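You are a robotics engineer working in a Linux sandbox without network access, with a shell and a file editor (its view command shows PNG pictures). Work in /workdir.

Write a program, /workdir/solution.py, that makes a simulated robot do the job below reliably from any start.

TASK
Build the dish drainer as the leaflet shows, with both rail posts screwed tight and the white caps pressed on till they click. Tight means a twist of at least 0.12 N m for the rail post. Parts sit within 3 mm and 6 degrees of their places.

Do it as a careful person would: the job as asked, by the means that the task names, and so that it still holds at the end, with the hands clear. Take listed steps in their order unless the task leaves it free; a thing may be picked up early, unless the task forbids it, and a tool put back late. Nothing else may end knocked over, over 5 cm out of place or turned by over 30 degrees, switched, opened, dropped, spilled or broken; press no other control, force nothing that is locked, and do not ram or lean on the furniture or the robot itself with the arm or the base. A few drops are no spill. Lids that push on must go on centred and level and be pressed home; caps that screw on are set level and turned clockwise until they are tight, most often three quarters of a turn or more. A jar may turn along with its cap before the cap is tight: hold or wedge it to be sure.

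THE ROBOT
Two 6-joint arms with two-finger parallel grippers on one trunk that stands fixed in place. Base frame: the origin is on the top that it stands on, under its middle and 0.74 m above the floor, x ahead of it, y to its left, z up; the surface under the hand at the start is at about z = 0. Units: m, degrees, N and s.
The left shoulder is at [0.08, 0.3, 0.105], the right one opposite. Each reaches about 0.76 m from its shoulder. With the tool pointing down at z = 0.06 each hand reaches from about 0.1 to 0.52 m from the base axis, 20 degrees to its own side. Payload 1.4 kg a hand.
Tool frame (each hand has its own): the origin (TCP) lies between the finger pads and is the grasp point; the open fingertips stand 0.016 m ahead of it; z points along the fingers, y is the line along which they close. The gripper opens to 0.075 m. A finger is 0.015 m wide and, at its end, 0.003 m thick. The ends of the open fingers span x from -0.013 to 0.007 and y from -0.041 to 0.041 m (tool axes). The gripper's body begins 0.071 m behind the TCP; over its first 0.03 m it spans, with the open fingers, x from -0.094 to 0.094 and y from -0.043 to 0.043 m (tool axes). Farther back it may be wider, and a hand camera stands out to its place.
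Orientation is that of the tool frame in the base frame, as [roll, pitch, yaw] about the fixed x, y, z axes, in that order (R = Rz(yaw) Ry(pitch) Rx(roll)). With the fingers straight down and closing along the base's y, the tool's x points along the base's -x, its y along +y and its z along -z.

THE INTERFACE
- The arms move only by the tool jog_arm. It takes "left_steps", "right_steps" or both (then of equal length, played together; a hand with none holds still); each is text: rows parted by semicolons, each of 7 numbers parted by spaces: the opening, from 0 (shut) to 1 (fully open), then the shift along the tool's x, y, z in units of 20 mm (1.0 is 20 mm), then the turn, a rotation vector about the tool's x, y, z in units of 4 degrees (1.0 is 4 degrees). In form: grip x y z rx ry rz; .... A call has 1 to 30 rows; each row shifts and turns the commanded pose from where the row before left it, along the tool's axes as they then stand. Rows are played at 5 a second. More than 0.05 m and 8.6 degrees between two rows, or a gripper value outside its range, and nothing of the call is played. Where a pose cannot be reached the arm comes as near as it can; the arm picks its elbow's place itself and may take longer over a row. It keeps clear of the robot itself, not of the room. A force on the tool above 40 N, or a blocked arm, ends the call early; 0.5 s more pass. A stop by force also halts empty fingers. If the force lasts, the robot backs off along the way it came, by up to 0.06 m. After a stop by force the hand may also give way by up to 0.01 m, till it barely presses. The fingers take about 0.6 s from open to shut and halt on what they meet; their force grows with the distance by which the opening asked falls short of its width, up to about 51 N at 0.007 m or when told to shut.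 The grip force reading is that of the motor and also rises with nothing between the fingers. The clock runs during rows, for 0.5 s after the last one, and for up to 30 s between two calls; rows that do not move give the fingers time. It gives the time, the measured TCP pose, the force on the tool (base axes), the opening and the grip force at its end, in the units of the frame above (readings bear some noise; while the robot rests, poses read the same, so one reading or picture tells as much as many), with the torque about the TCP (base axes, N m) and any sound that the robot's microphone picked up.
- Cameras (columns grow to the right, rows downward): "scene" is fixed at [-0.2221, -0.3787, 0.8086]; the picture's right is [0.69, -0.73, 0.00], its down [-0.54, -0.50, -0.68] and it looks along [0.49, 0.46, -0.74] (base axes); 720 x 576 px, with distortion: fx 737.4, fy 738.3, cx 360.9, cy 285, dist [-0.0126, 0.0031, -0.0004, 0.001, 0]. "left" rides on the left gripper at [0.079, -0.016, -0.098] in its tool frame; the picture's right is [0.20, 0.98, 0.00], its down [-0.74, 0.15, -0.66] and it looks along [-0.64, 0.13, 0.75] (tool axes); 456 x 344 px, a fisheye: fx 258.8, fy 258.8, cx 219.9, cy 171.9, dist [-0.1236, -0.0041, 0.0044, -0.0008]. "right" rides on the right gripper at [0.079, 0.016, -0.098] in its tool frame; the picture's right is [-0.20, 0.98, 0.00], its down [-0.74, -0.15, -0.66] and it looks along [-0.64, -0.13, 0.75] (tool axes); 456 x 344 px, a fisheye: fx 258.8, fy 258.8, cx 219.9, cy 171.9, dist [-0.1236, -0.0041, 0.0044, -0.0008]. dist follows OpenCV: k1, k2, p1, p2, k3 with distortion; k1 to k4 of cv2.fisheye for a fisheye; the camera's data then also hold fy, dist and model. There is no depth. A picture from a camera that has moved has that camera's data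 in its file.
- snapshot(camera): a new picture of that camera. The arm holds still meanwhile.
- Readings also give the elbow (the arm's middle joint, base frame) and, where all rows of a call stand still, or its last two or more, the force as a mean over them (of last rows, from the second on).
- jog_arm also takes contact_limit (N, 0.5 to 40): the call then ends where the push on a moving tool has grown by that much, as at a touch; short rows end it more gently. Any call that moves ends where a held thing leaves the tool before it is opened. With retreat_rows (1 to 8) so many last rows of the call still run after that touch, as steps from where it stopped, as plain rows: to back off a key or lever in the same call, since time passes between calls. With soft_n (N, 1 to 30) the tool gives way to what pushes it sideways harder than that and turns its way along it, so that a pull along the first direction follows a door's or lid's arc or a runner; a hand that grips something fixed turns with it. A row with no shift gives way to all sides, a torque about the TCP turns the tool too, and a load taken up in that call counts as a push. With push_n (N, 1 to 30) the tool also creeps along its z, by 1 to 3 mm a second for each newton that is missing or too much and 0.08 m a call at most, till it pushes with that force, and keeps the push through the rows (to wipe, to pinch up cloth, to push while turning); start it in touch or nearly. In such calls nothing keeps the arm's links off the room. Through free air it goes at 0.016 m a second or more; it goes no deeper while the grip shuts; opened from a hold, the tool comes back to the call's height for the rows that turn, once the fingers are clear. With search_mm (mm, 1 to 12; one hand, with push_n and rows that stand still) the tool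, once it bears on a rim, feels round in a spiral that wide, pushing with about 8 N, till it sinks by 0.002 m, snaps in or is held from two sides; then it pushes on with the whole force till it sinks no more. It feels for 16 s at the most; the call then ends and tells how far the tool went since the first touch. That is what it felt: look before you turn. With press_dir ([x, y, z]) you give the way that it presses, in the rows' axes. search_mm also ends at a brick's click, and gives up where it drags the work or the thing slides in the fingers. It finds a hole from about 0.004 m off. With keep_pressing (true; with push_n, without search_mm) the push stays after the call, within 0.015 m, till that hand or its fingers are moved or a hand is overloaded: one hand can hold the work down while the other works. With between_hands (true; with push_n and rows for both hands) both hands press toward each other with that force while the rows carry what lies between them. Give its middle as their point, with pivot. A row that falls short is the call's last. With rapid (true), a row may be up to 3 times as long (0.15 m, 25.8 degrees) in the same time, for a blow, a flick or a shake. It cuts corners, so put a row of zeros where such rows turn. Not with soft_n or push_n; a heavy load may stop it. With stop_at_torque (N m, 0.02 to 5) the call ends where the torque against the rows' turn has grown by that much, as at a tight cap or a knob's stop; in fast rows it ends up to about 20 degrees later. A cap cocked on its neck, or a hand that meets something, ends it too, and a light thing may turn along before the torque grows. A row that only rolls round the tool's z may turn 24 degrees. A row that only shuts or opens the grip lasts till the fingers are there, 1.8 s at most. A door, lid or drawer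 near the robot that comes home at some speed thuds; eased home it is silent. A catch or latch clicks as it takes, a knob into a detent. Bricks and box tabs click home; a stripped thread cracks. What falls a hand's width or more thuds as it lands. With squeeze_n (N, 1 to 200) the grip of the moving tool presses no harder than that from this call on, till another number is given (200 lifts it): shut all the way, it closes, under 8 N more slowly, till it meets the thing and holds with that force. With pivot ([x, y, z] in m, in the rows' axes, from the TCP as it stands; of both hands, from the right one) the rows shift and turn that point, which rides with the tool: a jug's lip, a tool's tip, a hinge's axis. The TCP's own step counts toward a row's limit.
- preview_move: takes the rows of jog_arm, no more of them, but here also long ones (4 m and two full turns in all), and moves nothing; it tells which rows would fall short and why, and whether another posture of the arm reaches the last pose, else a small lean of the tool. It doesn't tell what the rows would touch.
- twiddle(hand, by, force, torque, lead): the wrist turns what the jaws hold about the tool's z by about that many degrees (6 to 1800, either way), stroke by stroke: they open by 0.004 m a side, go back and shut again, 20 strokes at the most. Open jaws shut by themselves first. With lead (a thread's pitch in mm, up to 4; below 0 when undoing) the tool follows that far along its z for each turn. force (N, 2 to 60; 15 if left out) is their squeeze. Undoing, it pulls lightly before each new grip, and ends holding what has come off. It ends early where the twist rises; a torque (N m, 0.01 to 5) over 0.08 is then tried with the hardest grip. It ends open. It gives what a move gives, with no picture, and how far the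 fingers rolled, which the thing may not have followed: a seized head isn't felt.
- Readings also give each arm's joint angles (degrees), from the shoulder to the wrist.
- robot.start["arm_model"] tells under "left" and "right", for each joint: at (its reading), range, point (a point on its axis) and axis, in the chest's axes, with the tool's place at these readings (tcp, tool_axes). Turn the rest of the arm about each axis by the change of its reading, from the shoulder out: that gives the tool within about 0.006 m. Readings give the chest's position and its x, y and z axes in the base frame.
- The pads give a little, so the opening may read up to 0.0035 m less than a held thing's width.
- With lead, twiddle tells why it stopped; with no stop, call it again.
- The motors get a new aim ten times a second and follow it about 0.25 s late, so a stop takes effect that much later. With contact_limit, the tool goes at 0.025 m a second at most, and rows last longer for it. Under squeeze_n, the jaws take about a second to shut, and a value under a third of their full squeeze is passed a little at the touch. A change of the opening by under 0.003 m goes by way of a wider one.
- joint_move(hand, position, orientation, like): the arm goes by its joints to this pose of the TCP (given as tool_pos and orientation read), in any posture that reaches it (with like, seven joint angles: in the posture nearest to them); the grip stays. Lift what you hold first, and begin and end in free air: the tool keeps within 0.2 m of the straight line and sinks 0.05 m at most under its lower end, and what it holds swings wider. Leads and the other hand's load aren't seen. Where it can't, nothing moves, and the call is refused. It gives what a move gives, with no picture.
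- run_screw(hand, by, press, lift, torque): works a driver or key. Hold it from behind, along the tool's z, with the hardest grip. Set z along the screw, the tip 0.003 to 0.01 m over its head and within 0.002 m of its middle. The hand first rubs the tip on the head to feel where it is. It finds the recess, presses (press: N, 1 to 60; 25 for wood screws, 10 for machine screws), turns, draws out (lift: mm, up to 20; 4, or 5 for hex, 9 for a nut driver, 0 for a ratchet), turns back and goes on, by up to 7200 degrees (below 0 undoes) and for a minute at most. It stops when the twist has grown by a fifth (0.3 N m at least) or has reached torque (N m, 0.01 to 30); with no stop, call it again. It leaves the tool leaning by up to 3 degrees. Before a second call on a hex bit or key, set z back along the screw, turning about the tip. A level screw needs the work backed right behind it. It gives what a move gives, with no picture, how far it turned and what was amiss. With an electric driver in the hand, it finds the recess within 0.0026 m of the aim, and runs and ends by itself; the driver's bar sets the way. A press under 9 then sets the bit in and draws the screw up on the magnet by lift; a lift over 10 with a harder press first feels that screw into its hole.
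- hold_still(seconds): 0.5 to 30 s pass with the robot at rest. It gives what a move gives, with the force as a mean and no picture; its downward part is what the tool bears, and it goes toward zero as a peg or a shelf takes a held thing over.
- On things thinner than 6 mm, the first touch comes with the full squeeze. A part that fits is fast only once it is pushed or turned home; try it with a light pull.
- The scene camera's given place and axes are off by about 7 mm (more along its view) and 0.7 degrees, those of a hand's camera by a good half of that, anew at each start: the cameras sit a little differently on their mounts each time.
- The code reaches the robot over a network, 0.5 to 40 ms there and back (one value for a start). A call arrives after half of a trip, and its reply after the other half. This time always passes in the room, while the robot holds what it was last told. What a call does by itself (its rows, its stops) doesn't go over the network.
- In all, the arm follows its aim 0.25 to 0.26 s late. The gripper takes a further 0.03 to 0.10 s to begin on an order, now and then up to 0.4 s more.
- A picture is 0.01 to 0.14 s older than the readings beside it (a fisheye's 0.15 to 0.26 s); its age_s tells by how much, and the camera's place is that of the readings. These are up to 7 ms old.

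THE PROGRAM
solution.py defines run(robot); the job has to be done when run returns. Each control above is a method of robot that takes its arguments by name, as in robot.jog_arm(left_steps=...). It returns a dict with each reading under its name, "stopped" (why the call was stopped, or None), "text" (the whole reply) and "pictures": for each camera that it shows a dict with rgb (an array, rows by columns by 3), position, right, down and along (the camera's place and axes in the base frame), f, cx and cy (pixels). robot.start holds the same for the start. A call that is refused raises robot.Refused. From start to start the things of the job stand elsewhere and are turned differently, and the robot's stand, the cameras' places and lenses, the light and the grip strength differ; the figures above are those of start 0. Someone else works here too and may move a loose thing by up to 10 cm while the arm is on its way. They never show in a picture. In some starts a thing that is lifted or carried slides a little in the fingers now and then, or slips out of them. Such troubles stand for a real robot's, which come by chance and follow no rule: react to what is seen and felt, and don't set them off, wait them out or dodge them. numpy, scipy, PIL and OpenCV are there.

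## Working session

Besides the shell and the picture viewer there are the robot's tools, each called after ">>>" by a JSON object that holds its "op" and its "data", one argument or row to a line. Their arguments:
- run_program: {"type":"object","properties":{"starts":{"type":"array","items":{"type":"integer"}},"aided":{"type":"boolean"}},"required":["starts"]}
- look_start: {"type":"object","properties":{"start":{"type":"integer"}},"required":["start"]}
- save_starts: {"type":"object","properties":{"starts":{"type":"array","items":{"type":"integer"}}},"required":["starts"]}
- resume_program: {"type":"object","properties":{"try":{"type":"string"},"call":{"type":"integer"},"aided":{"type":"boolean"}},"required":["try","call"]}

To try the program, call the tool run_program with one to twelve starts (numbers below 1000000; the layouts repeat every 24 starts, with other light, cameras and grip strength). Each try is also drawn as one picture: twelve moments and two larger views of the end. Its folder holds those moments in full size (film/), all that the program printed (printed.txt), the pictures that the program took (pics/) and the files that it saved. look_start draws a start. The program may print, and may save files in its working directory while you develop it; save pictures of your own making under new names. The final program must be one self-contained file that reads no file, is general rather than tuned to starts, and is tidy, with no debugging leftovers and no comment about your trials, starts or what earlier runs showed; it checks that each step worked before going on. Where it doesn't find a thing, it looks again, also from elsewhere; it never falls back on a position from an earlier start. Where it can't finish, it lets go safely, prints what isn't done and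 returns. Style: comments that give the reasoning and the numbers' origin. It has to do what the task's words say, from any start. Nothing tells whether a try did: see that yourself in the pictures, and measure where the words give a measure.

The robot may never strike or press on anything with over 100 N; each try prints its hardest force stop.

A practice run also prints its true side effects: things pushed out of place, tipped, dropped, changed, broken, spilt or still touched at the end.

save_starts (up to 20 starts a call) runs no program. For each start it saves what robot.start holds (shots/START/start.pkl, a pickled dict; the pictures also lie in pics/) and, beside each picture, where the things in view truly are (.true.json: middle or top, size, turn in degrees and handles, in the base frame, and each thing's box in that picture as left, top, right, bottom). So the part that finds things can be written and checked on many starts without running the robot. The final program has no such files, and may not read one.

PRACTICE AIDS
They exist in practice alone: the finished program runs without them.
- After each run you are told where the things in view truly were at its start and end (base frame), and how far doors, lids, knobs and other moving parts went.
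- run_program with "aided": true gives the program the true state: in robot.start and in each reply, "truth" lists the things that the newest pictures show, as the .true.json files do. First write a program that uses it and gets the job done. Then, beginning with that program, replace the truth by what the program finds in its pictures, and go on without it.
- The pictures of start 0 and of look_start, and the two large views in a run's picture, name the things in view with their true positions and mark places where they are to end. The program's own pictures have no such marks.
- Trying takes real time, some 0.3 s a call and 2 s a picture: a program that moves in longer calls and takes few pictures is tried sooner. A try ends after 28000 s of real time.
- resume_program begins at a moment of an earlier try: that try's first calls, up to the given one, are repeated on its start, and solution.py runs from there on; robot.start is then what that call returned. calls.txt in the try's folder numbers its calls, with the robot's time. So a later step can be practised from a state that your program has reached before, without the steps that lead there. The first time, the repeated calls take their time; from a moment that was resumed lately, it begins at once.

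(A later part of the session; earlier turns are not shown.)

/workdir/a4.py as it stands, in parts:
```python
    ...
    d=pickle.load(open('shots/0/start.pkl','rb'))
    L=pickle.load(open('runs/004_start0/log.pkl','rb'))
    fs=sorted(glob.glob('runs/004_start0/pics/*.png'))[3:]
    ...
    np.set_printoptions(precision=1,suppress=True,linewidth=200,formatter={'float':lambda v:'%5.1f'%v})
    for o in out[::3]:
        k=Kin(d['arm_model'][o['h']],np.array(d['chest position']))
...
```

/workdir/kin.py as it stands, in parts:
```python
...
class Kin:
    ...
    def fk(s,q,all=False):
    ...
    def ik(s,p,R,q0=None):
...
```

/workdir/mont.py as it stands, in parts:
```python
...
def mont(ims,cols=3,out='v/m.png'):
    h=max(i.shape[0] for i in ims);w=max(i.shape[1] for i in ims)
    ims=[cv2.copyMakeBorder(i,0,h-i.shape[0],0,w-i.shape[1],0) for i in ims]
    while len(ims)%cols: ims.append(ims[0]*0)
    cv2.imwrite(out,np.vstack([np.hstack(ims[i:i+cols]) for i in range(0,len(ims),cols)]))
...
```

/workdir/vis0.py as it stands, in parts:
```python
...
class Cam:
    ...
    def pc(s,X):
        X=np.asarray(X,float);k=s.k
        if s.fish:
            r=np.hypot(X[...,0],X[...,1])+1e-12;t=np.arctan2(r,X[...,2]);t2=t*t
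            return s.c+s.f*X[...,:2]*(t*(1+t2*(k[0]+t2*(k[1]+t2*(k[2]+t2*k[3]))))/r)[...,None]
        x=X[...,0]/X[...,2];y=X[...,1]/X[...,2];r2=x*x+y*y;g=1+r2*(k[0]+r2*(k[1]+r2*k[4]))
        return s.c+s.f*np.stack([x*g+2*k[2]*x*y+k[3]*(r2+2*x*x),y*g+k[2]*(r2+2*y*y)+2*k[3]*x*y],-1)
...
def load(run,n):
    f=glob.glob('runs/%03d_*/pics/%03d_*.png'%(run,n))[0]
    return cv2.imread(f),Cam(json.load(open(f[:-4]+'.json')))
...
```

>>> {"op": "run_program", "data": {
  "starts": [0],
  "aided": true
}}

```text
start 0: the program ran to its end; ended at 262 s after 151 calls; force stops 0; side effects: none; picture: runs/006_start0/film.png
truly, at the start (base frame, m): drainer base middle [0.385, 0.076, 0.014], turned -91.0 degrees; plate peg middle [0.253, 0.38, 0.054], turned -83.0 degrees; plate peg middle [0.298, 0.385, 0.054], turned -83.0 degrees; plate peg middle [0.343, 0.391, 0.054], turned -83.0 degrees; plate peg middle [0.387, 0.397, 0.054], turned -83.0 degrees; plate peg middle [0.432, 0.403, 0.054], turned -83.0 degrees; plate peg middle [0.26, 0.326, 0.054], turned -83.0 degrees; plate peg middle [0.305, 0.332, 0.054], turned -83.0 degrees; plate peg middle [0.349, 0.338, 0.054], turned -83.0 degrees; plate peg middle [0.394, 0.343, 0.054], turned -83.0 degrees; plate peg middle [0.439, 0.349, 0.054], turned -83.0 degrees; glass peg middle [0.34, -0.137, 0.074], turned -110.0 degrees; glass peg middle [0.387, -0.154, 0.074], turned -110.0 degrees; glass peg middle [0.434, -0.171, 0.074], turned -110.0 degrees; cloth rail middle [0.245, 0.108, 0.008], turned -92.0 degrees; cutlery cup middle [0.045, -0.093, 0.05], turned 99.0 degrees
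truly, at the end (base frame, m): drainer base middle [0.385, 0.076, 0.014], turned -91.0 degrees; plate peg middle [0.253, 0.38, 0.054], turned -83.0 degrees; plate peg middle [0.298, 0.385, 0.054], turned -83.0 degrees; plate peg middle [0.343, 0.391, 0.054], turned -83.0 degrees; plate peg middle [0.387, 0.397, 0.054], turned -83.0 degrees; plate peg middle [0.432, 0.403, 0.054], turned -83.0 degrees; plate peg middle [0.26, 0.326, 0.054], turned -83.0 degrees; plate peg middle [0.305, 0.332, 0.054], turned -83.0 degrees; plate peg middle [0.349, 0.338, 0.054], turned -83.0 degrees; plate peg middle [0.394, 0.343, 0.054], turned -83.0 degrees; plate peg middle [0.439, 0.349, 0.054], turned -83.0 degrees; glass peg middle [0.34, -0.137, 0.074], turned -110.0 degrees; glass peg middle [0.387, -0.154, 0.074], turned -110.0 degrees; glass peg middle [0.434, -0.171, 0.074], turned -110.0 degrees; cloth rail middle [0.245, 0.108, 0.008], turned -92.0 degrees; cutlery cup middle [0.045, -0.093, 0.05], turned 99.0 degrees
```

```bash
cd /workdir; sed -i 's/004_start0/006_start0/g; s/out\[::3\]/out[:24]/' a4.py; python3 a4.py 2>/dev/null; cat > a5.py <<'EOF'
from kin import *
np.set_printoptions(precision=2,suppress=True,linewidth=200)
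d=pickle.load(open('shots/0/start.pkl','rb'))
k=Kin(d['arm_model']['left'],np.array(d['chest position']))
L=pickle.load(open('runs/006_start0/log.pkl','rb'))
print('snap time',np.mean([l[4] for l in L if l[0]=='snapshot']),'total',sum(l[4] for l in L))
E=[]
for name,kw,r,_,t,cmd in L[-40:]:
    q,e=k.ik(*cmd['left']);qr=np.array(r['left_joint angles'])
    E.append(np.r_[(qr-q)[k.idx],(r['left_tool_pos']-cmd['left'][0])*1000,t])
E=np.array(E).reshape(4,10,-1)
for e in E: print(e.mean(0),'\n   sd',e.std(0))
EOF
python3 a5.py
```

```text
runs/006_start0/pics/014_left.png none
runs/006_start0/pics/061_left.png none
runs/006_start0/pics/078_left.png none
runs/006_start0/pics/080_left.png none
runs/006_start0/pics/106_left.png none
runs/006_start0/pics/109_left.png none
runs/006_start0/pics/113_left.png none
runs/006_start0/pics/116_left.png none
l 11 [ 19.6   6.7 101.7  69.6  93.0  16.2] [ -0.9   2.8  -2.8   2.4   0.1  -2.7] [  0.2   0.7  -0.5   0.4  -0.2   0.4] [  4.3   5.5  -0.1]
l 11 [ 19.5   6.5 102.0  69.2  93.2  15.8] [ -0.8   2.8  -2.9   2.5   0.4  -2.5] [  0.1   0.5  -0.2  -0.0   0.0   0.1] [  4.3   5.7   0.6]
l 15 [ 36.5  16.1  79.5  68.8  92.0   9.1] [ -1.1   2.4  -2.7   2.6   0.3  -2.8] [  0.1  -1.2   1.4  -0.5   0.8   0.7] [  6.3   8.3  -2.9]
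l 8 [ 31.2   9.8  95.6  76.2  92.3   6.0] [ -1.0   2.6  -2.4   1.7   0.3  -2.8] [  0.3   1.1  -0.4  -0.9  -0.5   0.6] [  6.9   4.7  -1.1]
l 11 [ 43.3   7.1  89.2  70.9  85.1  39.8] [ -1.9   1.8  -1.0   2.1   0.3  -3.8] [  0.2   0.9   1.3   0.5   1.0  -0.2] [  6.4  12.4  -5.7]
l 10 [ 47.7  13.2  81.8  72.7 101.4  90.5] [ -1.6   1.0  -0.7   2.4   0.1  -3.5] [ -0.2  -0.9   0.8  -0.1  -0.6  -0.4] [  1.9  14.2  -5.1]
l 11 [ 47.9  14.0  81.1  72.8 102.1  90.9] [ -1.4   0.9  -0.5   2.2   0.0  -3.5] [ -0.1  -0.1   0.1  -0.0   0.1   0.0] [  0.8  13.3  -5.3]
l 10 [ 39.8  -2.5 103.2  65.8  81.2   5.1] [ -1.3   2.7  -1.8   1.9   0.3  -3.3] [  0.3   1.2  -1.2  -0.4   0.7   0.5] [  7.2   6.6  -4.4]
l 15 [ 40.0  17.0  71.0  80.3  92.5  56.2] [ -1.5   1.7  -1.7   2.5   0.2  -3.4] [ -0.2  -0.9   0.9  -0.6  -0.8  -0.6] [  4.0  12.1  -3.8]
l 15 [ 40.1  17.7  70.5  80.6  93.1  56.8] [ -1.4   1.7  -1.6   2.5   0.4  -3.3] [ -0.0  -0.2   0.4  -0.3  -0.2   0.1] [  3.8  12.0  -4.3]
l 10 [ 21.7  -1.4  97.7  80.2  82.1  20.8] [ -0.9   2.5  -2.1   1.9   0.5  -2.6] [ -0.1   0.8  -0.4  -0.6   0.6   0.2] [  4.4   5.9  -1.2]
l 14 [ 29.7  19.6  74.6  72.9  78.3   1.4] [ -0.8   2.6  -3.0   2.8   0.5  -2.5] [ -0.4  -1.0   1.3   0.2   0.7   0.4] [  5.7   6.7  -3.1]
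l 14 [ 29.8  20.7  73.4  72.5  78.0   1.1] [ -0.8   2.7  -3.2   2.9   0.5  -2.5] [ -0.2   0.1   0.1  -0.2   0.3   0.1] [  5.6   6.4  -3.5]
l 14 [ 23.9   2.1  94.4  66.7  87.8 -31.7] [ -0.0   2.6  -2.6   2.4   0.0  -1.9] [  0.4   0.8  -0.2   0.4  -0.8   0.7] [  3.3   0.1  -1.8]
l 10 [ 40.0  -2.9 105.2  69.6  99.5  44.6] [ -2.2   2.1  -1.6   1.9   0.1  -3.8] [ -0.7   0.5   0.0  -1.2  -1.0  -0.8] [  5.6  11.2  -1.8]
l 9 [ 40.5  -3.1 105.3  70.6 100.3  45.3] [ -2.2   2.1  -1.6   1.9   0.1  -3.9] [ -0.2   0.3   0.1  -0.2  -0.2  -0.1] [  5.7  11.3  -1.5]
l 15 [ 33.5  17.7  71.0  81.8 100.1   3.3] [ -0.4   2.6  -3.2   2.8   0.5  -2.2] [  0.1  -1.4   1.7  -0.7   0.5   0.3] [  4.0   4.1  -0.4]
l 15 [ 33.7  35.0  59.7  79.7  84.8  30.6] [ -1.0   3.0  -4.3   3.8   0.6  -3.0] [ -0.1  -1.1   1.1   0.2   0.6  -0.7] [  5.4   9.7  -2.6]
l 14 [ 33.8  36.0  58.5  79.6  84.4  31.3] [ -1.2   3.0  -4.2   3.7   0.6  -3.0] [ -0.0  -0.0  -0.1   0.1   0.2  -0.0] [  5.8  10.4  -3.1]
l 13 [ 45.5  31.4  63.3  82.5 101.9  68.7] [ -1.5   1.9  -2.2   2.8   0.4  -3.3] [ -0.1   1.0   0.1  -0.5  -0.7  -0.2] [  5.0  13.0  -3.2]
l 13 [ 27.7   7.2  86.5  78.6  92.8 -11.3] [ -0.4   2.9  -2.9   2.4   0.3  -2.3] [  0.2   0.8  -0.3  -0.4   0.4   0.7] [  5.1   2.8  -1.0]
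l 13 [ 27.7   6.6  87.2  78.8  92.6 -11.7] [ -0.5   2.7  -2.6   2.2   0.2  -2.3] [  0.2   0.2   0.4  -0.2   0.2   0.3] [  4.8   2.9  -1.2]
l 15 [ 16.8  14.7  76.3  77.7  78.0  -0.4] [ -0.4   3.0  -3.7   3.1   0.3  -2.1] [ -0.2  -1.8   2.6  -1.3   0.7   0.6] [  4.2   3.7  -1.0]
l 15 [ 16.9  15.8  74.6  78.7  77.6  -0.8] [ -0.5   2.9  -3.6   3.0   0.3  -2.2] [ -0.0  -0.7   0.9  -0.3   0.3   0.3] [  4.3   4.3  -1.5]
snap time 1.5847087171342638 total 307.0129096508026
[ 0.02  0.23 -0.09  0.12  0.07 -0.06 -0.04  0.31 -0.9   2.12] 
   sd [0.15 0.38 0.21 0.08 0.1  0.09 0.98 0.77 1.81 0.35]
[ 0.04  0.47 -0.29  0.2   0.04 -0.    0.34 -0.2  -1.25  3.64] 
   sd [0.14 0.31 0.25 0.09 0.08 0.11 0.88 0.77 1.53 0.35]
[ 0.11  0.5  -0.32  0.32  0.04  0.03 -0.07 -0.47 -1.1   2.2 ] 
   sd [0.14 0.46 0.55 0.16 0.13 0.14 1.65 1.04 1.43 0.35]
[ 0.13  0.45 -0.56  0.41  0.13  0.08  0.58 -0.65  0.15  1.49] 
   sd [0.1  0.36 0.37 0.23 0.05 0.06 1.17 0.76 1.56 0.32]
```

```bash
cd /workdir; cat > a6.py <<'EOF'
from vis0 import *
from kin import Kin
np.set_printoptions(precision=2,suppress=True,linewidth=200)
d=pickle.load(open('shots/0/start.pkl','rb'))
k=Kin(d['arm_model']['left'],np.array(d['chest position']))
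u,_,v=np.linalg.svd(k.R0);k.R0=u@v
O=[o for o in pickle.load(open('cal.pkl','rb')) if o['n']>=10]
for o in O:
    o['q0'],_=k.ik(o['tp'],o['tR'],o['q'])
    p,R,P,A=k.fk(o['q0'],True)
    com=[(P[1]+P[2])/2,(P[2]+P[3])/2,(P[3]+P[4])/2,P[5],p-R[:,2]*0.08];m=[1.3,0.9,0.4,0.4,0.6]
    o['tau']=np.array([sum(m[l]*np.cross(com[l]-P[j],[0,0,-9.81])@A[j] for l in range(max(j-1,0),5)) for j in range(6)])
    o['mp']=o['tR'].T@(o['cp']-o['tp']);o['mR']=o['tR'].T@o['cR']
print(len(O),np.mean([o['mp'] for o in O],0)*1000,np.std([o['mp'] for o in O],0)*1000,np.mean([o['tau'] for o in O],0),np.std([o['tau'] for o in O],0))
mp=np.mean([o['mp'] for o in O],0);mR=Rot.from_matrix([o['mR'] for o in O]).mean().as_matrix()
print(Rot.from_matrix([o['mR']@mR.T for o in O]).as_rotvec(degrees=True).std(0))
qm=np.mean([o['q0'][k.idx] for o in O],0)
def res(x):
    out=[]
    for o in O:
        q=o['q0'].copy();q[k.idx]+=x[:6]+x[6:12]*o['tau']+x[21:27]*(o['q0'][k.idx]-qm)/100+x[27:33]*np.tanh(o['tau']/0.1)
        p,R=k.fk(q);cp=p+R@(o['mp']+x[12:15]/1000);cR=R@Rot.from_rotvec(x[15:18],degrees=True).as_matrix()@o['mR']
        T=Rot.from_rotvec([x[33],x[34],0],degrees=True).as_matrix();cp=T@(cp-[.06,.3,0])+[.06,.3,0];cR=T@cR
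        cp=cp+x[18:21]/1000
        X=np.array([.385,.076,.028]);Xc=o['R'].T@(X-o['p'])
        out.append(np.r_[(cp+cR@Xc-X)*1000,Rot.from_matrix(cR@o['R'].T).as_rotvec(degrees=True)*3])
    return np.array(out)
for name,fl,ge,bl,tl in (('offs',1e-4,1e-4,1e-4,1e-4),('flex',2,1e-4,1e-4,1e-4),('gear',1e-4,3,1e-4,1e-4),('flex+gear',2,3,1e-4,1e-4),('flex+bl',2,1e-4,1,1e-4),('flex+tilt',2,1e-4,1e-4,2),('all',2,3,1,2)):
    sg=np.r_[[3]*6,[fl]*6,[4]*3,[.5]*3,[3]*3,[ge]*6,[bl]*6,tl,tl]
    r=least_squares(lambda x:np.r_[res(x*sg).ravel()/0.3,x],np.zeros(35));x=r.x*sg
    print(name,res(x).std(0));print('  off',x[:6],'flex',x[6:12],'mount',x[12:18],'t',x[18:21],'gear',x[21:27],'bl',x[27:33],x[33:])
EOF
python3 a6.py
```

```text
37 [ 78.64 -15.97 -98.33] [0.22 0.15 0.15] [ 0.    6.02  4.64  0.12  0.04 -0.  ] [0.   1.44 0.15 0.15 0.11 0.04]
[0.03 0.04 0.03]
offs [0.53 0.88 0.87 0.44 0.44 0.39]
  off [-0.16 -0.09  0.15  2.7  -0.13 -2.02] flex [-0.  0.  0.  0.  0.  0.] mount [-5.18  1.97 -4.37 -0.35 -0.41 -0.05] t [ 9.35 -1.86 -7.74] gear [-0.  0. -0. -0. -0.  0.] bl [-0. -0. -0.  0.  0.  0.] [ 0. -0.]
flex [0.47 0.8  0.77 0.36 0.45 0.37]
  off [-0.14 -0.84 -1.98  2.54 -0.09 -2.01] flex [-0.    0.06  0.52  0.11  1.11  0.61] mount [-4.93  2.11 -1.3  -0.36 -0.14 -0.06] t [10.02 -2.62 -4.82] gear [-0. -0.  0. -0.  0. -0.] bl [-0. -0.  0.  0. -0.  0.] [ 0. -0.]
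gear [0.5  0.76 0.81 0.34 0.31 0.42]
  off [-0.1  -0.05 -0.86  3.62 -0.1  -1.96] flex [0. 0. 0. 0. 0. 0.] mount [-5.02  2.17 -1.55 -0.35 -0.36 -0.05] t [ 9.31 -1.8  -8.99] gear [-0.78  0.05 -0.21 -1.83 -1.09 -0.17] bl [ 0. -0. -0.  0.  0.  0.] [ 0. -0.]
flex+gear [0.51 0.73 0.75 0.35 0.32 0.43]
  off [-0.13  1.08 -4.2   3.15 -0.14 -2.  ] flex [-0.   -0.19  0.77 -0.27  1.32  0.03] mount [-4.85  2.15 -1.61 -0.43 -0.08 -0.06] t [ 8.57 -1.6  -7.45] gear [-0.8   2.55 -0.15 -0.99  0.28 -0.22] bl [-0. -0.  0.  0. -0.  0.] [ 0. -0.]
flex+bl [0.53 0.75 0.76 0.35 0.46 0.37]
  off [-0.16 -0.75 -1.79  2.43 -0.1  -2.04] flex [-0.    0.06  0.55 -0.4   1.23 -0.07] mount [-5.1   2.2  -1.45 -0.36 -0.16 -0.07] t [ 9.74 -2.75 -4.46] gear [-0.  0.  0. -0.  0. -0.] bl [-0.   -0.08 -0.2   0.12 -0.03  0.08] [ 0. -0.]
flex+tilt [0.49 0.66 0.44 0.34 0.45 0.34]
  off [-0.18 -0.19  0.16  2.26 -0.59 -1.98] flex [ 0.    0.04  0.1   0.39  1.42 -0.08] mount [-5.22  2.55 -1.73 -0.2   0.09 -0.07] t [12.4  -0.81 -4.73] gear [-0.  0.  0. -0.  0. -0.] bl [ 0. -0. -0. -0. -0.  0.] [ 0.31 -0.96]
all [0.5  0.61 0.4  0.3  0.33 0.36]
  off [-0.15  0.91 -1.23  3.13 -0.64 -1.95] flex [-0.   -0.1   0.17 -0.02  1.48 -0.22] mount [-5.26  2.62 -1.86 -0.21  0.02 -0.07] t [11.07  0.42 -7.97] gear [-0.84  1.28 -0.1  -1.22 -0.4  -0.27] bl [ 0.    0.1  -0.14  0.   -0.07 -0.03] [ 0.4  -0.87]
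```

```bash
cd /workdir; python3 - <<'EOF'
src=open('a6.py').read().split('def res(x)')[0]
exec(src)
for o in O:
    p,R,P,A=k.fk(o['q0'],True)
    X=np.array([.385,.076,.028]);Xc=o['R'].T@(X-o['p']);o['Xc']=Xc
    o['L']=np.array([P[1]-P[0],P[2]-P[1],P[3]-P[2],P[4]-P[3]]);o['L'][0,2]=0;o['L']/=np.linalg.norm(o['L'],axis=1)[:,None]
    qc,_=k.ik(*o['cmd'],o['q']);o['lag']=(o['q0']-qc)[k.idx]
G=dict(off=(6,2),mt=(3,3),mr=(3,.4),t=(3,5),flex=(6,1),gear=(6,2),quad=(6,2),bl=(6,.5),tilt=(2,1),link=(4,3),lag=(6,.3))
def res(x):
    out=[]
    for o in O:
        q=o['q0'].copy();dq=(q[k.idx]-qm)/100;q[k.idx]+=x['off']+x['flex']*o['tau']+x['gear']*dq+x['quad']*dq*dq*5+x['bl']*np.tanh(o['tau']/0.1)+x['lag']*np.tanh(o['lag']/.1)
        p,R=k.fk(q);cp=p+R@(o['mp']+x['mt']/1000)+x['link']@o['L']/1000;cR=R@Rot.from_rotvec(x['mr'],degrees=True).as_matrix()@o['mR']
        T=Rot.from_rotvec([*x['tilt'],0],degrees=True).as_matrix();cp=T@(cp-[.06,.3,0])+[.06,.3,0]+x['t']/1000;cR=T@cR
        out.append(np.r_[(cp+cR@o['Xc']-X)*1000,Rot.from_matrix(cR@o['R'].T).as_rotvec(degrees=True)*3])
    return np.array(out)
for use in ('','t','link','flex','flex link','flex link lag','t flex gear quad','flex link lag gear quad','t flex link lag tilt gear quad bl'):
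    ks=['off','mt','mr']+use.split()
    def un(z):
        x={g:np.zeros(G[g][0]) for g in G};i=0
        for g in ks: x[g]=z[i:i+G[g][0]]*G[g][1];i+=G[g][0]
        return x
    r=least_squares(lambda z:np.r_[res(un(z)).ravel()/0.3,z],np.zeros(sum(G[g][0] for g in ks)),max_nfev=8);x=un(r.x)
    print(use,res(x).std(0),'prior',(r.x@r.x).round(1));print('   ',*[f'{g} {x[g]}' for g in ks])
EOF
```

```text
37 [ 78.64 -15.97 -98.33] [0.22 0.15 0.15] [ 0.    6.02  4.64  0.12  0.04 -0.  ] [0.   1.44 0.15 0.15 0.11 0.04]
[0.03 0.04 0.03]
 [0.85 1.53 1.2  0.41 0.43 0.39] prior 11.7
    off [-0.58  0.87  0.15  1.46 -0.04 -2.4 ] mt [-8.53  1.53 -1.81] mr [-0.33 -0.08 -0.06]
t [0.53 0.88 0.87 0.44 0.44 0.39] prior 16.4
    off [-0.16 -0.1   0.13  2.72 -0.13 -1.98] mt [-5.14  2.05 -4.4 ] mr [-0.35 -0.41 -0.01] t [ 9.43 -1.87 -7.89]
link [0.8  1.53 0.88 0.37 0.4  0.38] prior 17.4
    off [-0.59  0.41  0.82  1.43 -0.05 -2.41] mt [-7.36  1.85 -0.46] mr [-0.28 -0.26 -0.05] link [ 6.47 -2.25  0.45 -4.83]
flex [0.65 1.48 0.78 0.39 0.3  0.39] prior 19.5
    off [-0.58  1.45 -5.17  2.34 -0.08 -2.41] mt [-7.14  1.66  1.96] mr [-0.35 -0.01 -0.05] flex [-0.   -0.06  0.89  0.06  1.18  0.03]
flex link [0.59 1.49 0.78 0.33 0.29 0.38] prior 16.7
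    off [-0.57  0.47 -3.6   2.26 -0.06 -2.41] mt [-6.86  1.82  2.35] mr [-0.31 -0.03 -0.05] flex [ 0.   -0.01  0.71  0.21  1.26  0.15] link [ 3.37 -0.96  0.83 -1.3 ]
flex link lag [0.62 1.46 0.75 0.32 0.29 0.4 ] prior 17.0
    off [-0.57  0.45 -3.48  2.27 -0.08 -2.42] mt [-6.87  1.76  2.68] mr [-0.33 -0.05 -0.06] flex [ 0.   -0.    0.68  0.2   1.33  0.2 ] link [ 3.55 -0.6   0.47 -1.29] lag [-0.03  0.05  0.04  0.02  0.01  0.  ]
t flex gear quad [0.52 0.69 0.73 0.34 0.34 0.42] prior 20.1
    off [-0.14 -0.55 -2.8   3.35 -0.14 -1.94] mt [-4.92  2.32 -2.22] mr [-0.45 -0.11 -0.03] t [ 8.67 -1.83 -8.9 ] flex [ 0.    0.08  0.43 -0.26  1.18  0.12] gear [-0.85 -0.88 -0.19 -1.52  0.2  -0.11] quad [-0.01  0.37 -0.09 -0.28 -0.61 -0.12]
flex link lag gear quad [0.58 0.82 0.67 0.32 0.3  0.6 ] prior 33.3
    off [-0.49  0.95 -4.44  2.19 -0.09 -2.29] mt [-4.71  2.95 -1.61] mr [-0.43  0.31 -0.05] flex [ 0.   -0.09  0.83  0.52  2.66 -1.82] link [ 5.53 -2.58 -1.1   1.78] lag [0.04 0.06 0.03 0.04 0.01 0.07] gear [-2.62  1.77  0.65  0.7   1.82 -0.5 ] quad [-0.46  0.19 -0.16 -0.23 -0.97 -0.2 ]
t flex link lag tilt gear quad bl [0.48 0.52 0.28 0.3  0.28 0.29] prior 24.1
    off [-0.14  0.14  0.35  2.79 -0.67 -1.91] mt [-4.59  2.99 -2.16] mr [-0.27  0.09 -0.04] t [14.43 -1.61 -7.94] flex [ 0.    0.09 -0.23  0.45  1.45 -0.08] link [-2.27 -1.1  -0.83 -3.07] lag [ 0.05  0.06  0.    0.03  0.   -0.01] tilt [ 0.43 -0.87] gear [-0.22 -0.92  0.32 -0.46 -0.03 -0.25] quad [-0.4   0.11 -0.06 -0.3  -0.81 -0.02] bl [-0.    0.01  0.02 -0.01 -0.01 -0.03]
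```

```bash
cd /workdir; cat > a7.py <<'EOF'
from kin import *
np.set_printoptions(precision=2,suppress=True,linewidth=200)
d=pickle.load(open('shots/0/start.pkl','rb'))
k=Kin(d['arm_model']['left'],np.array(d['chest position']))
L=pickle.load(open('runs/006_start0/log.pkl','rb'))
E=[];T=[];Q=[]
for name,kw,r,_,t,cmd in L[2:]:
    if name!='jog_arm':continue
    q,e=k.ik(*cmd['left']);qr,_=k.ik(np.array(r['left_tool_pos']),Rot.from_euler('xyz',r['left_orientation'],degrees=True).as_matrix())
    p,R,P,A=k.fk(qr,True);J=np.vstack([np.cross(A,p-P).T,A.T])
    T.append(J.T@np.r_[r['left_ft_force'],r['left_wrist_torque']]);E.append((qr-q)[k.idx]);Q.append((qr-r['left_joint angles'])[k.idx])
E=np.array(E);T=np.array(T);print('ik vs read',np.mean(Q,0),np.std(Q,0))
for j in range(6):
    a=np.polyfit(np.radians(E[:,j]),T[:,j],1);print(j,a,np.std(T[:,j]-np.polyval(a,np.radians(E[:,j]))).round(3),T[:,j].min().round(2),T[:,j].max().round(2),E[:,j].min().round(2),E[:,j].max().round(2))
print(L[-1][2]['text'])
for e,t in zip(E[-30:-20],T[-30:-20]):print(e,t)
EOF
python3 a7.py
```

```text
ik vs read [-0.02 -0.   -0.04  0.04 -0.01 -0.02] [0.04 0.05 0.06 0.05 0.04 0.05]
0 [11.77  0.05] 0.192 -0.35 0.76 -0.68 0.53
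1 [-20.83   0.14] 0.302 -0.69 1.09 -1.77 1.25
2 [54.68  0.07] 0.641 -1.59 2.16 -1.32 2.6
3 [-12.44   0.04] 0.649 -1.21 1.73 -1.6 1.04
4 [ 5.   -0.01] 0.104 -0.32 0.34 -1.23 0.99
5 [3.97 0.  ] 0.078 -0.24 0.16 -1.24 1.61
clock: 262.4
left_tool_pos: [0.3782, 0.1487, 0.1202]
left_orientation: [179.8, 14.6, 170.0]
left_ft_force: [0.1, -1.2, -0.8]
left_wrist_torque: [0.0, -0.02, 0.03]
left_gripper_width: 0.0116
left_gripper_force: 0.1
left_joint angles: [25.5, 13.8, 0.0, 89.3, 62.9, 94.1, 15.1]
left_elbow: [0.135, 0.264, 0.361]
right_tool_pos: [0.3985, -0.2938, 0.1249]
right_orientation: [179.3, -0.5, 179.7]
right_ft_force: [0.3, 0.3, -0.4]
right_wrist_torque: [0.0, 0.01, 0.04]
right_gripper_width: 0.0751
right_gripper_force: 0.0
right_joint angles: [0.6, 25.4, 0.0, 73.6, 81.6, 89.3, 0.8]
right_elbow: [0.1931, -0.2991, 0.3439]
left joints allow a turn about the tool's z of: [140.0, -100.0]
chest position: [0.0, -0.0001, 0.1048]
chest axes: [[1.0, 0.0, 0.0], [0.0, 1.0, 0.0], [0.0, 0.0, 1.0]]
[-0.15  0.85 -0.51  0.17 -0.02 -0.3 ] [ 0.23 -0.3  -0.75 -0.49 -0.11  0.07]
[ 0.06  0.88 -0.49  0.24  0.04  0.  ] [-0.13  0.08 -0.13 -0.21  0.07  0.03]
[-0.16 -0.07 -0.08  0.22 -0.09 -0.25] [-0.04  0.69  1.45  0.88 -0.01 -0.04]
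[-0.11  0.5  -0.26  0.16 -0.04 -0.08] [-0.13  0.05 -0.48 -0.49  0.08 -0.02]
[0.2  0.49 0.07 0.16 0.01 0.04] [-0.12  0.14 -0.04 -0.12  0.12 -0.01]
[-0.06  0.31 -0.02  0.24  0.05 -0.02] [-0.14  0.3   0.8   0.56  0.1  -0.08]
[ 0.01  0.09 -0.18  0.18 -0.05 -0.08] [-0.23 -0.2  -0.63 -0.46  0.12 -0.05]
[ 0.11  0.12 -0.52  0.32  0.05  0.1 ] [ 0.04 -0.02 -0.22 -0.2  -0.04 -0.  ]
[ 0.05  0.93 -0.85  0.55  0.02 -0.01] [-0.35  0.08 -0.32 -0.38  0.18 -0.02]
[ 0.26  0.58 -0.46  0.35  0.2   0.09] [-0.25  0.25  0.37  0.15  0.16 -0.07]
```

```bash
cd /workdir
python3 - <<'EOF'
from vis0 import *
from mont import mont
ims=[]
for n in (14,47):
    im,c=load(3,n)
    # re-project to a view that looks along tool -x : axes y (right), z (down) on plane x=+0.004
    R=np.array([[0.2005,0.9797,0],[-0.7383,0.1511,-0.6573],[-0.644,0.1318,0.7536]]).T
    y,z=np.meshgrid(np.arange(75,-75,-.2),np.arange(-80,30,.2))
    X=np.stack([np.full_like(y,4),y,z],-1)/1000
    uv=c.pc((X-[0.0786,-0.016,-0.0983])@R).astype(np.float32)
    o=cv2.remap(im,uv,None,cv2.INTER_CUBIC);o=(255*(o/255.)**0.6).astype(np.uint8)
    for a in range(-70,71,10): cv2.line(o,((75-a)*5,0),((75-a)*5,8),(0,255,0));cv2.line(o,((75-a)*5,476),((75-a)*5,484),(0,255,0))
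    for a in range(-80,30,10): cv2.line(o,(0,(a+80)*5),(8,(a+80)*5),(0,255,0));cv2.putText(o,str(a),(10,(a+80)*5+4),0,0.4,(0,255,0))
    ims.append(o)
im,c=load(3,55);ims.append(cv2.resize((255*(im[60:330,170:440]/255.)**0.6).astype(np.uint8),None,fx=2,fy=2,interpolation=cv2.INTER_CUBIC))
im=cv2.imread('shots/8/pics/000_scene.png');ims.append(cv2.resize((255*(im[90:273,230:430]/255.)**0.6).astype(np.uint8),None,fx=3,fy=3,interpolation=cv2.INTER_CUBIC))
mont(ims,2)
EOF
```

```text
(no output)
```

View /workdir/v/m.png

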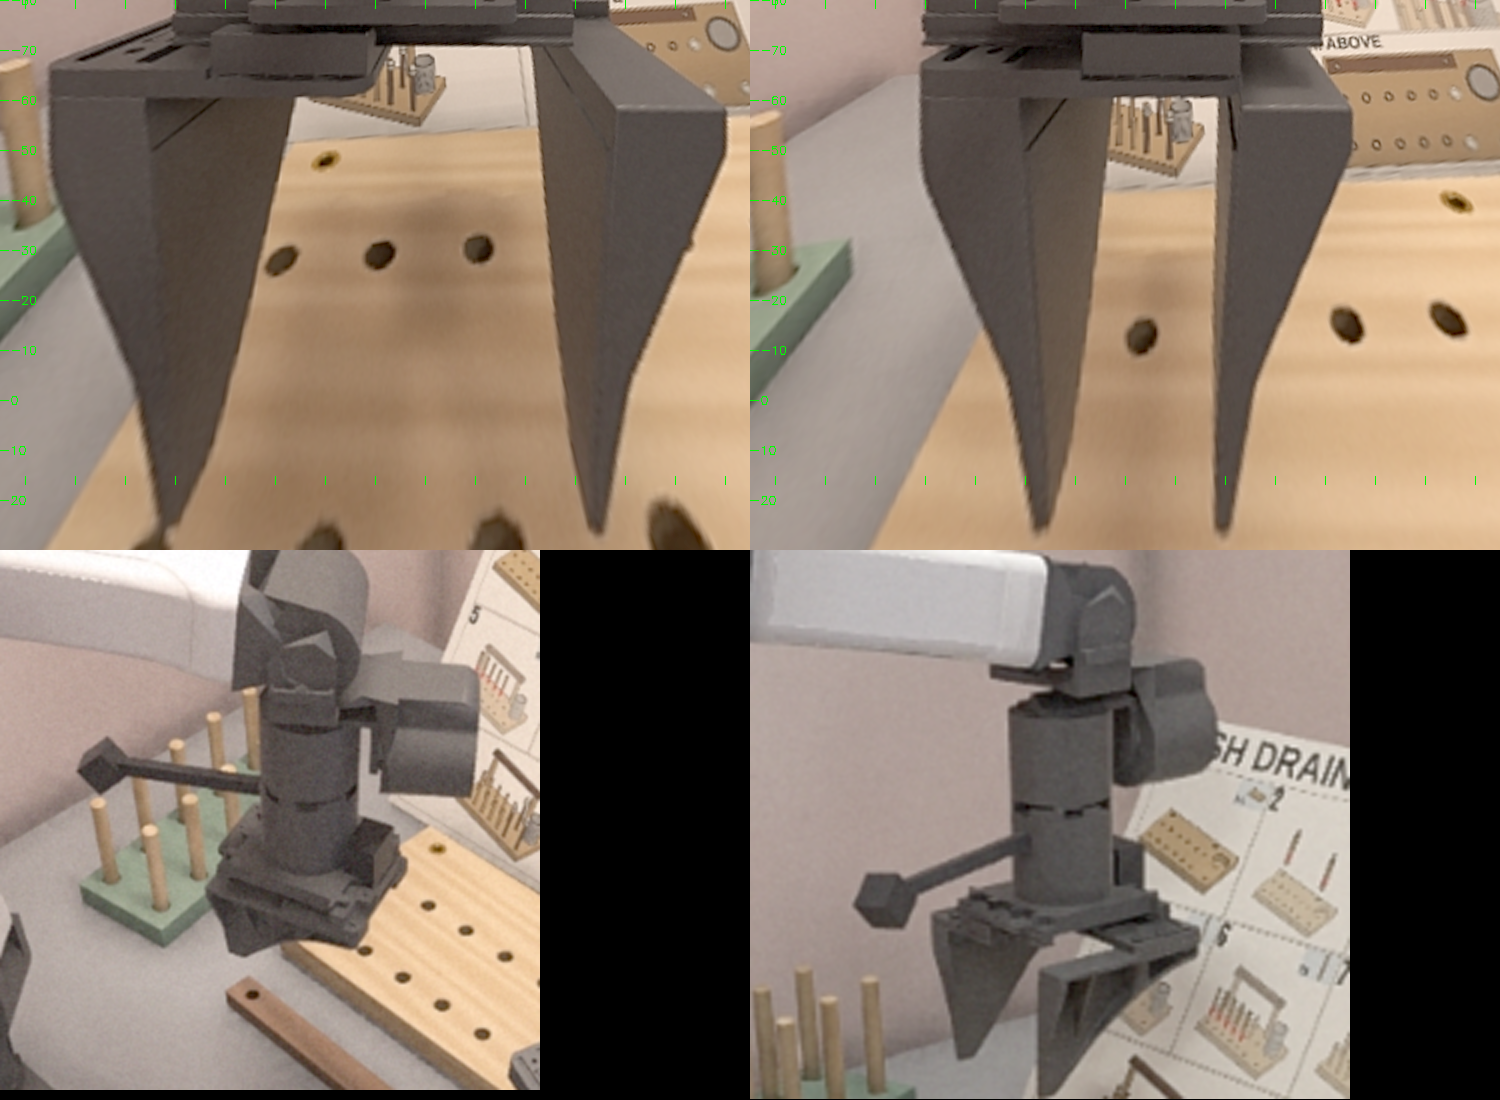

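```bash
cd /workdir; mkdir -p src dev old; mv a[1-7].py lib0.py old/; cat > src/10_geom.py <<'EOF'
import itertools

import cv2
import numpy as np
from scipy.ndimage import map_coordinates
from scipy.spatial.transform import Rotation

MM = 0.001
DEG = np.pi / 180
EX, EY, EZ = np.eye(3)


# ---------------------------------------------------------------- geometry
# Poses are 4 x 4 matrices; every helper also takes stacks of them.

def norm(v):
    return np.linalg.norm(v, axis=-1)


def unit(v):
    return v / (norm(v)[..., None] + 1e-12)


def wrap(angle):
    return (angle + np.pi) % (2 * np.pi) - np.pi


def pose(position=(0, 0, 0), turn=np.eye(3)):
    position, turn = np.asarray(position, float), np.asarray(turn, float)
    T = np.zeros(np.broadcast_shapes(position.shape[:-1], turn.shape[:-2]) + (4, 4))
    T[..., :3, :3], T[..., :3, 3], T[..., 3, 3] = turn, position, 1
    return T


def shift(x=0.0, y=0.0, z=0.0):
    return pose(np.stack(np.broadcast_arrays(x, y, z), -1))


def spin(axis, angle):
    """A turn about the x (0), y (1) or z (2) axis."""
    i, j = (axis + 1) % 3, (axis + 2) % 3
    T = np.tile(np.eye(4), np.shape(angle) + (1, 1))
    T[..., i, i] = T[..., j, j] = np.cos(angle)
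    T[..., j, i] = np.sin(angle)
    T[..., i, j] = -T[..., j, i]
    return T


def nudge(v):
    """The pose of six numbers: a shift, then a rotation vector."""
    return pose(v[:3], cv2.Rodrigues(np.array(v[3:6], float))[0])


def turn_of(T):
    return Rotation.from_matrix(T[..., :3, :3]).as_rotvec()


def inverse(T):
    back = np.swapaxes(T[..., :3, :3], -1, -2)
    return pose(-(back @ T[..., :3, 3:])[..., 0], back)


def apply(T, points):
    points = np.asarray(points, float)
    if points.ndim == 1:
        return T[..., :3, :3] @ points + T[..., :3, 3]
    return points @ np.swapaxes(T[..., :3, :3], -1, -2) + T[..., None, :3, 3]


def flat_pose(x, y, yaw, z=0.0):
    return shift(x, y, z) @ spin(2, yaw)


def yaw_of(T):
    return np.arctan2(T[..., 1, 0], T[..., 0, 0])


def circle(radius, count, z=0.0):
    a = np.arange(count) * 2 * np.pi / count
    return np.stack([radius * np.cos(a), radius * np.sin(a), np.full(count, z)], -1)


def grid(*axes):
    return np.stack(np.meshgrid(*axes, indexing="ij"), -1).reshape(-1, len(axes))


def jacobian(function, x, step=1e-6):
    value = function(x)
    return value, np.stack([(function(x + step * e) - value) / step for e in np.eye(len(x))], -1)
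EOF
cat > src/20_view.py <<'EOF'


# ---------------------------------------------------------------- pictures

class View:
    """A picture with its lens and the camera's pose (x right, y down, z along the view)."""

    def __init__(self, picture):
        self.rgb = np.asarray(picture["rgb"], np.float32)
        self.focal = np.array([picture["f"], picture.get("fy", picture["f"])])
        self.centre = np.array([picture["cx"], picture["cy"]])
        self.fisheye = picture.get("model") == "fisheye"
        self.dist = np.asarray(picture.get("dist", np.zeros(5)), float)
        axes = np.array([picture["right"], picture["down"], picture["along"]], float).T
        self.pose = pose(picture["position"], Rotation.from_matrix(axes).as_matrix())
        self.size = np.array(self.rgb.shape[1::-1])
        self.smooth = cv2.GaussianBlur(self.rgb, (0, 0), 0.7)

    @property
    def eye(self):
        return self.pose[:3, 3]

    def lens(self, points):
        """Pixels of points given in the camera's axes."""
        k = self.dist
        if self.fisheye:
            r = np.hypot(points[..., 0], points[..., 1]) + 1e-12
            t = np.minimum(np.arctan2(r, points[..., 2]), 1.5)
            s = t * t
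            scale = t * (1 + s * (k[0] + s * (k[1] + s * (k[2] + s * k[3])))) / r
            return self.centre + self.focal * points[..., :2] * scale[..., None]
        depth = np.maximum(points[..., 2], 0.05)
        x, y = points[..., 0] / depth, points[..., 1] / depth
        s = np.minimum(x * x + y * y, 1.5)
        g = 1 + s * (k[0] + s * (k[1] + s * k[4]))
        return self.centre + self.focal * np.stack([x * g + 2 * k[2] * x * y + k[3] * (s + 2 * x * x),
                                                    y * g + 2 * k[3] * x * y + k[2] * (s + 2 * y * y)], -1)

    def project(self, points):
        return self.lens((np.asarray(points) - self.eye) @ self.pose[:3, :3])

    def rays(self, pixels):
        """Unit directions, in base axes, of pixels."""
        m = (np.asarray(pixels, float) - self.centre) / self.focal
        if self.fisheye:
            angles = np.linspace(0, 1.5, 1500)
            radii = (self.lens(np.stack([np.sin(angles), 0 * angles, np.cos(angles)], -1)) - self.centre) / self.focal
            t = np.interp(norm(m), radii[:, 0], angles)[..., None]
            d = np.concatenate([unit(m) * np.sin(t), np.cos(t)], -1)
        else:
            d = np.concatenate([m, np.ones_like(m[..., :1])], -1)
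            for _ in range(6):
                d[..., :2] += m - (self.lens(d) - self.centre) / self.focal
        return unit(d) @ self.pose[:3, :3].T

    def on_level(self, pixels, z):
        """Where the rays of these pixels come down to the height z."""
        d = self.rays(pixels)
        return self.eye + d * ((z - self.eye[2]) / np.minimum(d[..., 2], -1e-3))[..., None]


def sample(image, pixels):
    """Bilinear values of an image at pixels; a last axis of channels is kept."""
    at = [pixels[..., 1], pixels[..., 0]]
    if image.ndim == 2:
        return map_coordinates(image, at, order=1, mode="nearest")
    return np.stack([map_coordinates(image[..., c], at, order=1, mode="nearest") for c in range(image.shape[2])], -1)
EOF
cat > dev/off.py <<'EOF'
import glob,json,pickle,sys,os,time
sys.path.insert(0,'/workdir')
for _f in sorted(glob.glob('/workdir/src/*.py')): exec(compile(open(_f).read(),_f,'exec'))
from mont import mont
np.set_printoptions(precision=2,suppress=True,linewidth=200)
STARTS=[i for i in range(24) if i not in(18,21)]
def pic(f):
    d=json.load(open(f[:-4]+'.json'));d['rgb']=cv2.imread(f)[...,::-1].copy();return d
def rundir(run): return glob.glob('/workdir/runs/%03d_*'%run)[0]
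def rpic(run,n): return pic(glob.glob(rundir(run)+'/pics/%03d_*.png'%n)[0])
def spic(s,c): return pic(f'/workdir/shots/{s}/pics/000_{c}.png')
def show(v,sets=(),sc=2,box=None,gamma=1,text=None):
    im=(255*(np.clip(v.rgb[...,::-1],0,255)/255)**gamma).astype(np.uint8);o=np.zeros(2)
    if box is not None:
        x0,y0,x1,y1=[int(b) for b in box];im=cv2.copyMakeBorder(im,300,300,300,300,0)[y0+300:y1+300,x0+300:x1+300];o=np.array([x0,y0])
    im=cv2.resize(im,None,fx=sc,fy=sc,interpolation=cv2.INTER_CUBIC)
    for pts,col in zip(sets,[(0,255,0),(0,0,255),(255,255,0),(255,0,255),(0,255,255),(255,0,0)]*9):
        for p in np.reshape(pts,(-1,2)):
            if np.all(np.abs(p)<3000): cv2.circle(im,tuple(int(round(c*16)) for c in((p-o+.5)*sc-.5)),16,col,-1,cv2.LINE_AA,4)
    if v.fisheye: im=im[::-1,::-1].copy()
    if text: cv2.putText(im,str(text),(3,14),0,0.5,(0,255,255),1)
    return im
EOF
cat > dev/fing.py <<'EOF'
exec(open('dev/off.py').read())
from scipy.optimize import least_squares
D=[]
for s in STARTS:
    d=pickle.load(open(f'shots/{s}/start.pkl','rb'))
    for h in('left','right'):
        v=View(d['pictures'][h]);T=pose(d[h+'_tool_pos'],Rotation.from_euler('xyz',d[h+'_orientation'],degrees=True).as_matrix())
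        v.pose=inverse(T)@v.pose;v.w=d[h+'_gripper_width'];v.h=h;D.append(v)
for h in('left','right'):
    P=np.array([v.pose for v in D if v.h==h]);print(h,(P.mean(0)[:3]*1000).round(1).tolist(),P.std(0)[:3].max())
ims=[]
for h in('left','right'):
    v=[v for v in D if v.h==h][0];import copy;v=copy.copy(v);v.rgb=np.median([v.rgb for v in D if v.h==h],0)
    pts=[]
    for s in(1,-1):
        for a,b in(((-3,0,16),(-13,0,-4)),((-13,0,-4),(-50,0,-55)),((4,3,16),(6,5,-8)),((6,5,-8),(7,18,-50))):
            pts.append((np.linspace(a,b,6)+[0,37.5,0])*[1,s,1]*MM)
    ims.append(show(v,[v.project(np.concatenate(pts))],2.2,(30,100,400,320),0.6))
mont(ims,2)
EOF
python3 dev/fing.py
```

```text
left [[203.0, -738.4, -643.1, 78.6], [979.2, 153.0, 133.5, -16.3], [-0.2, -656.8, 754.0, -98.3]] 0.0010505605791279427
right [[-202.7, -738.5, -643.1, 78.7], [979.2, -152.8, -133.1, 16.2], [0.0, -656.7, 754.1, -98.3]] 0.001024198168372829
```

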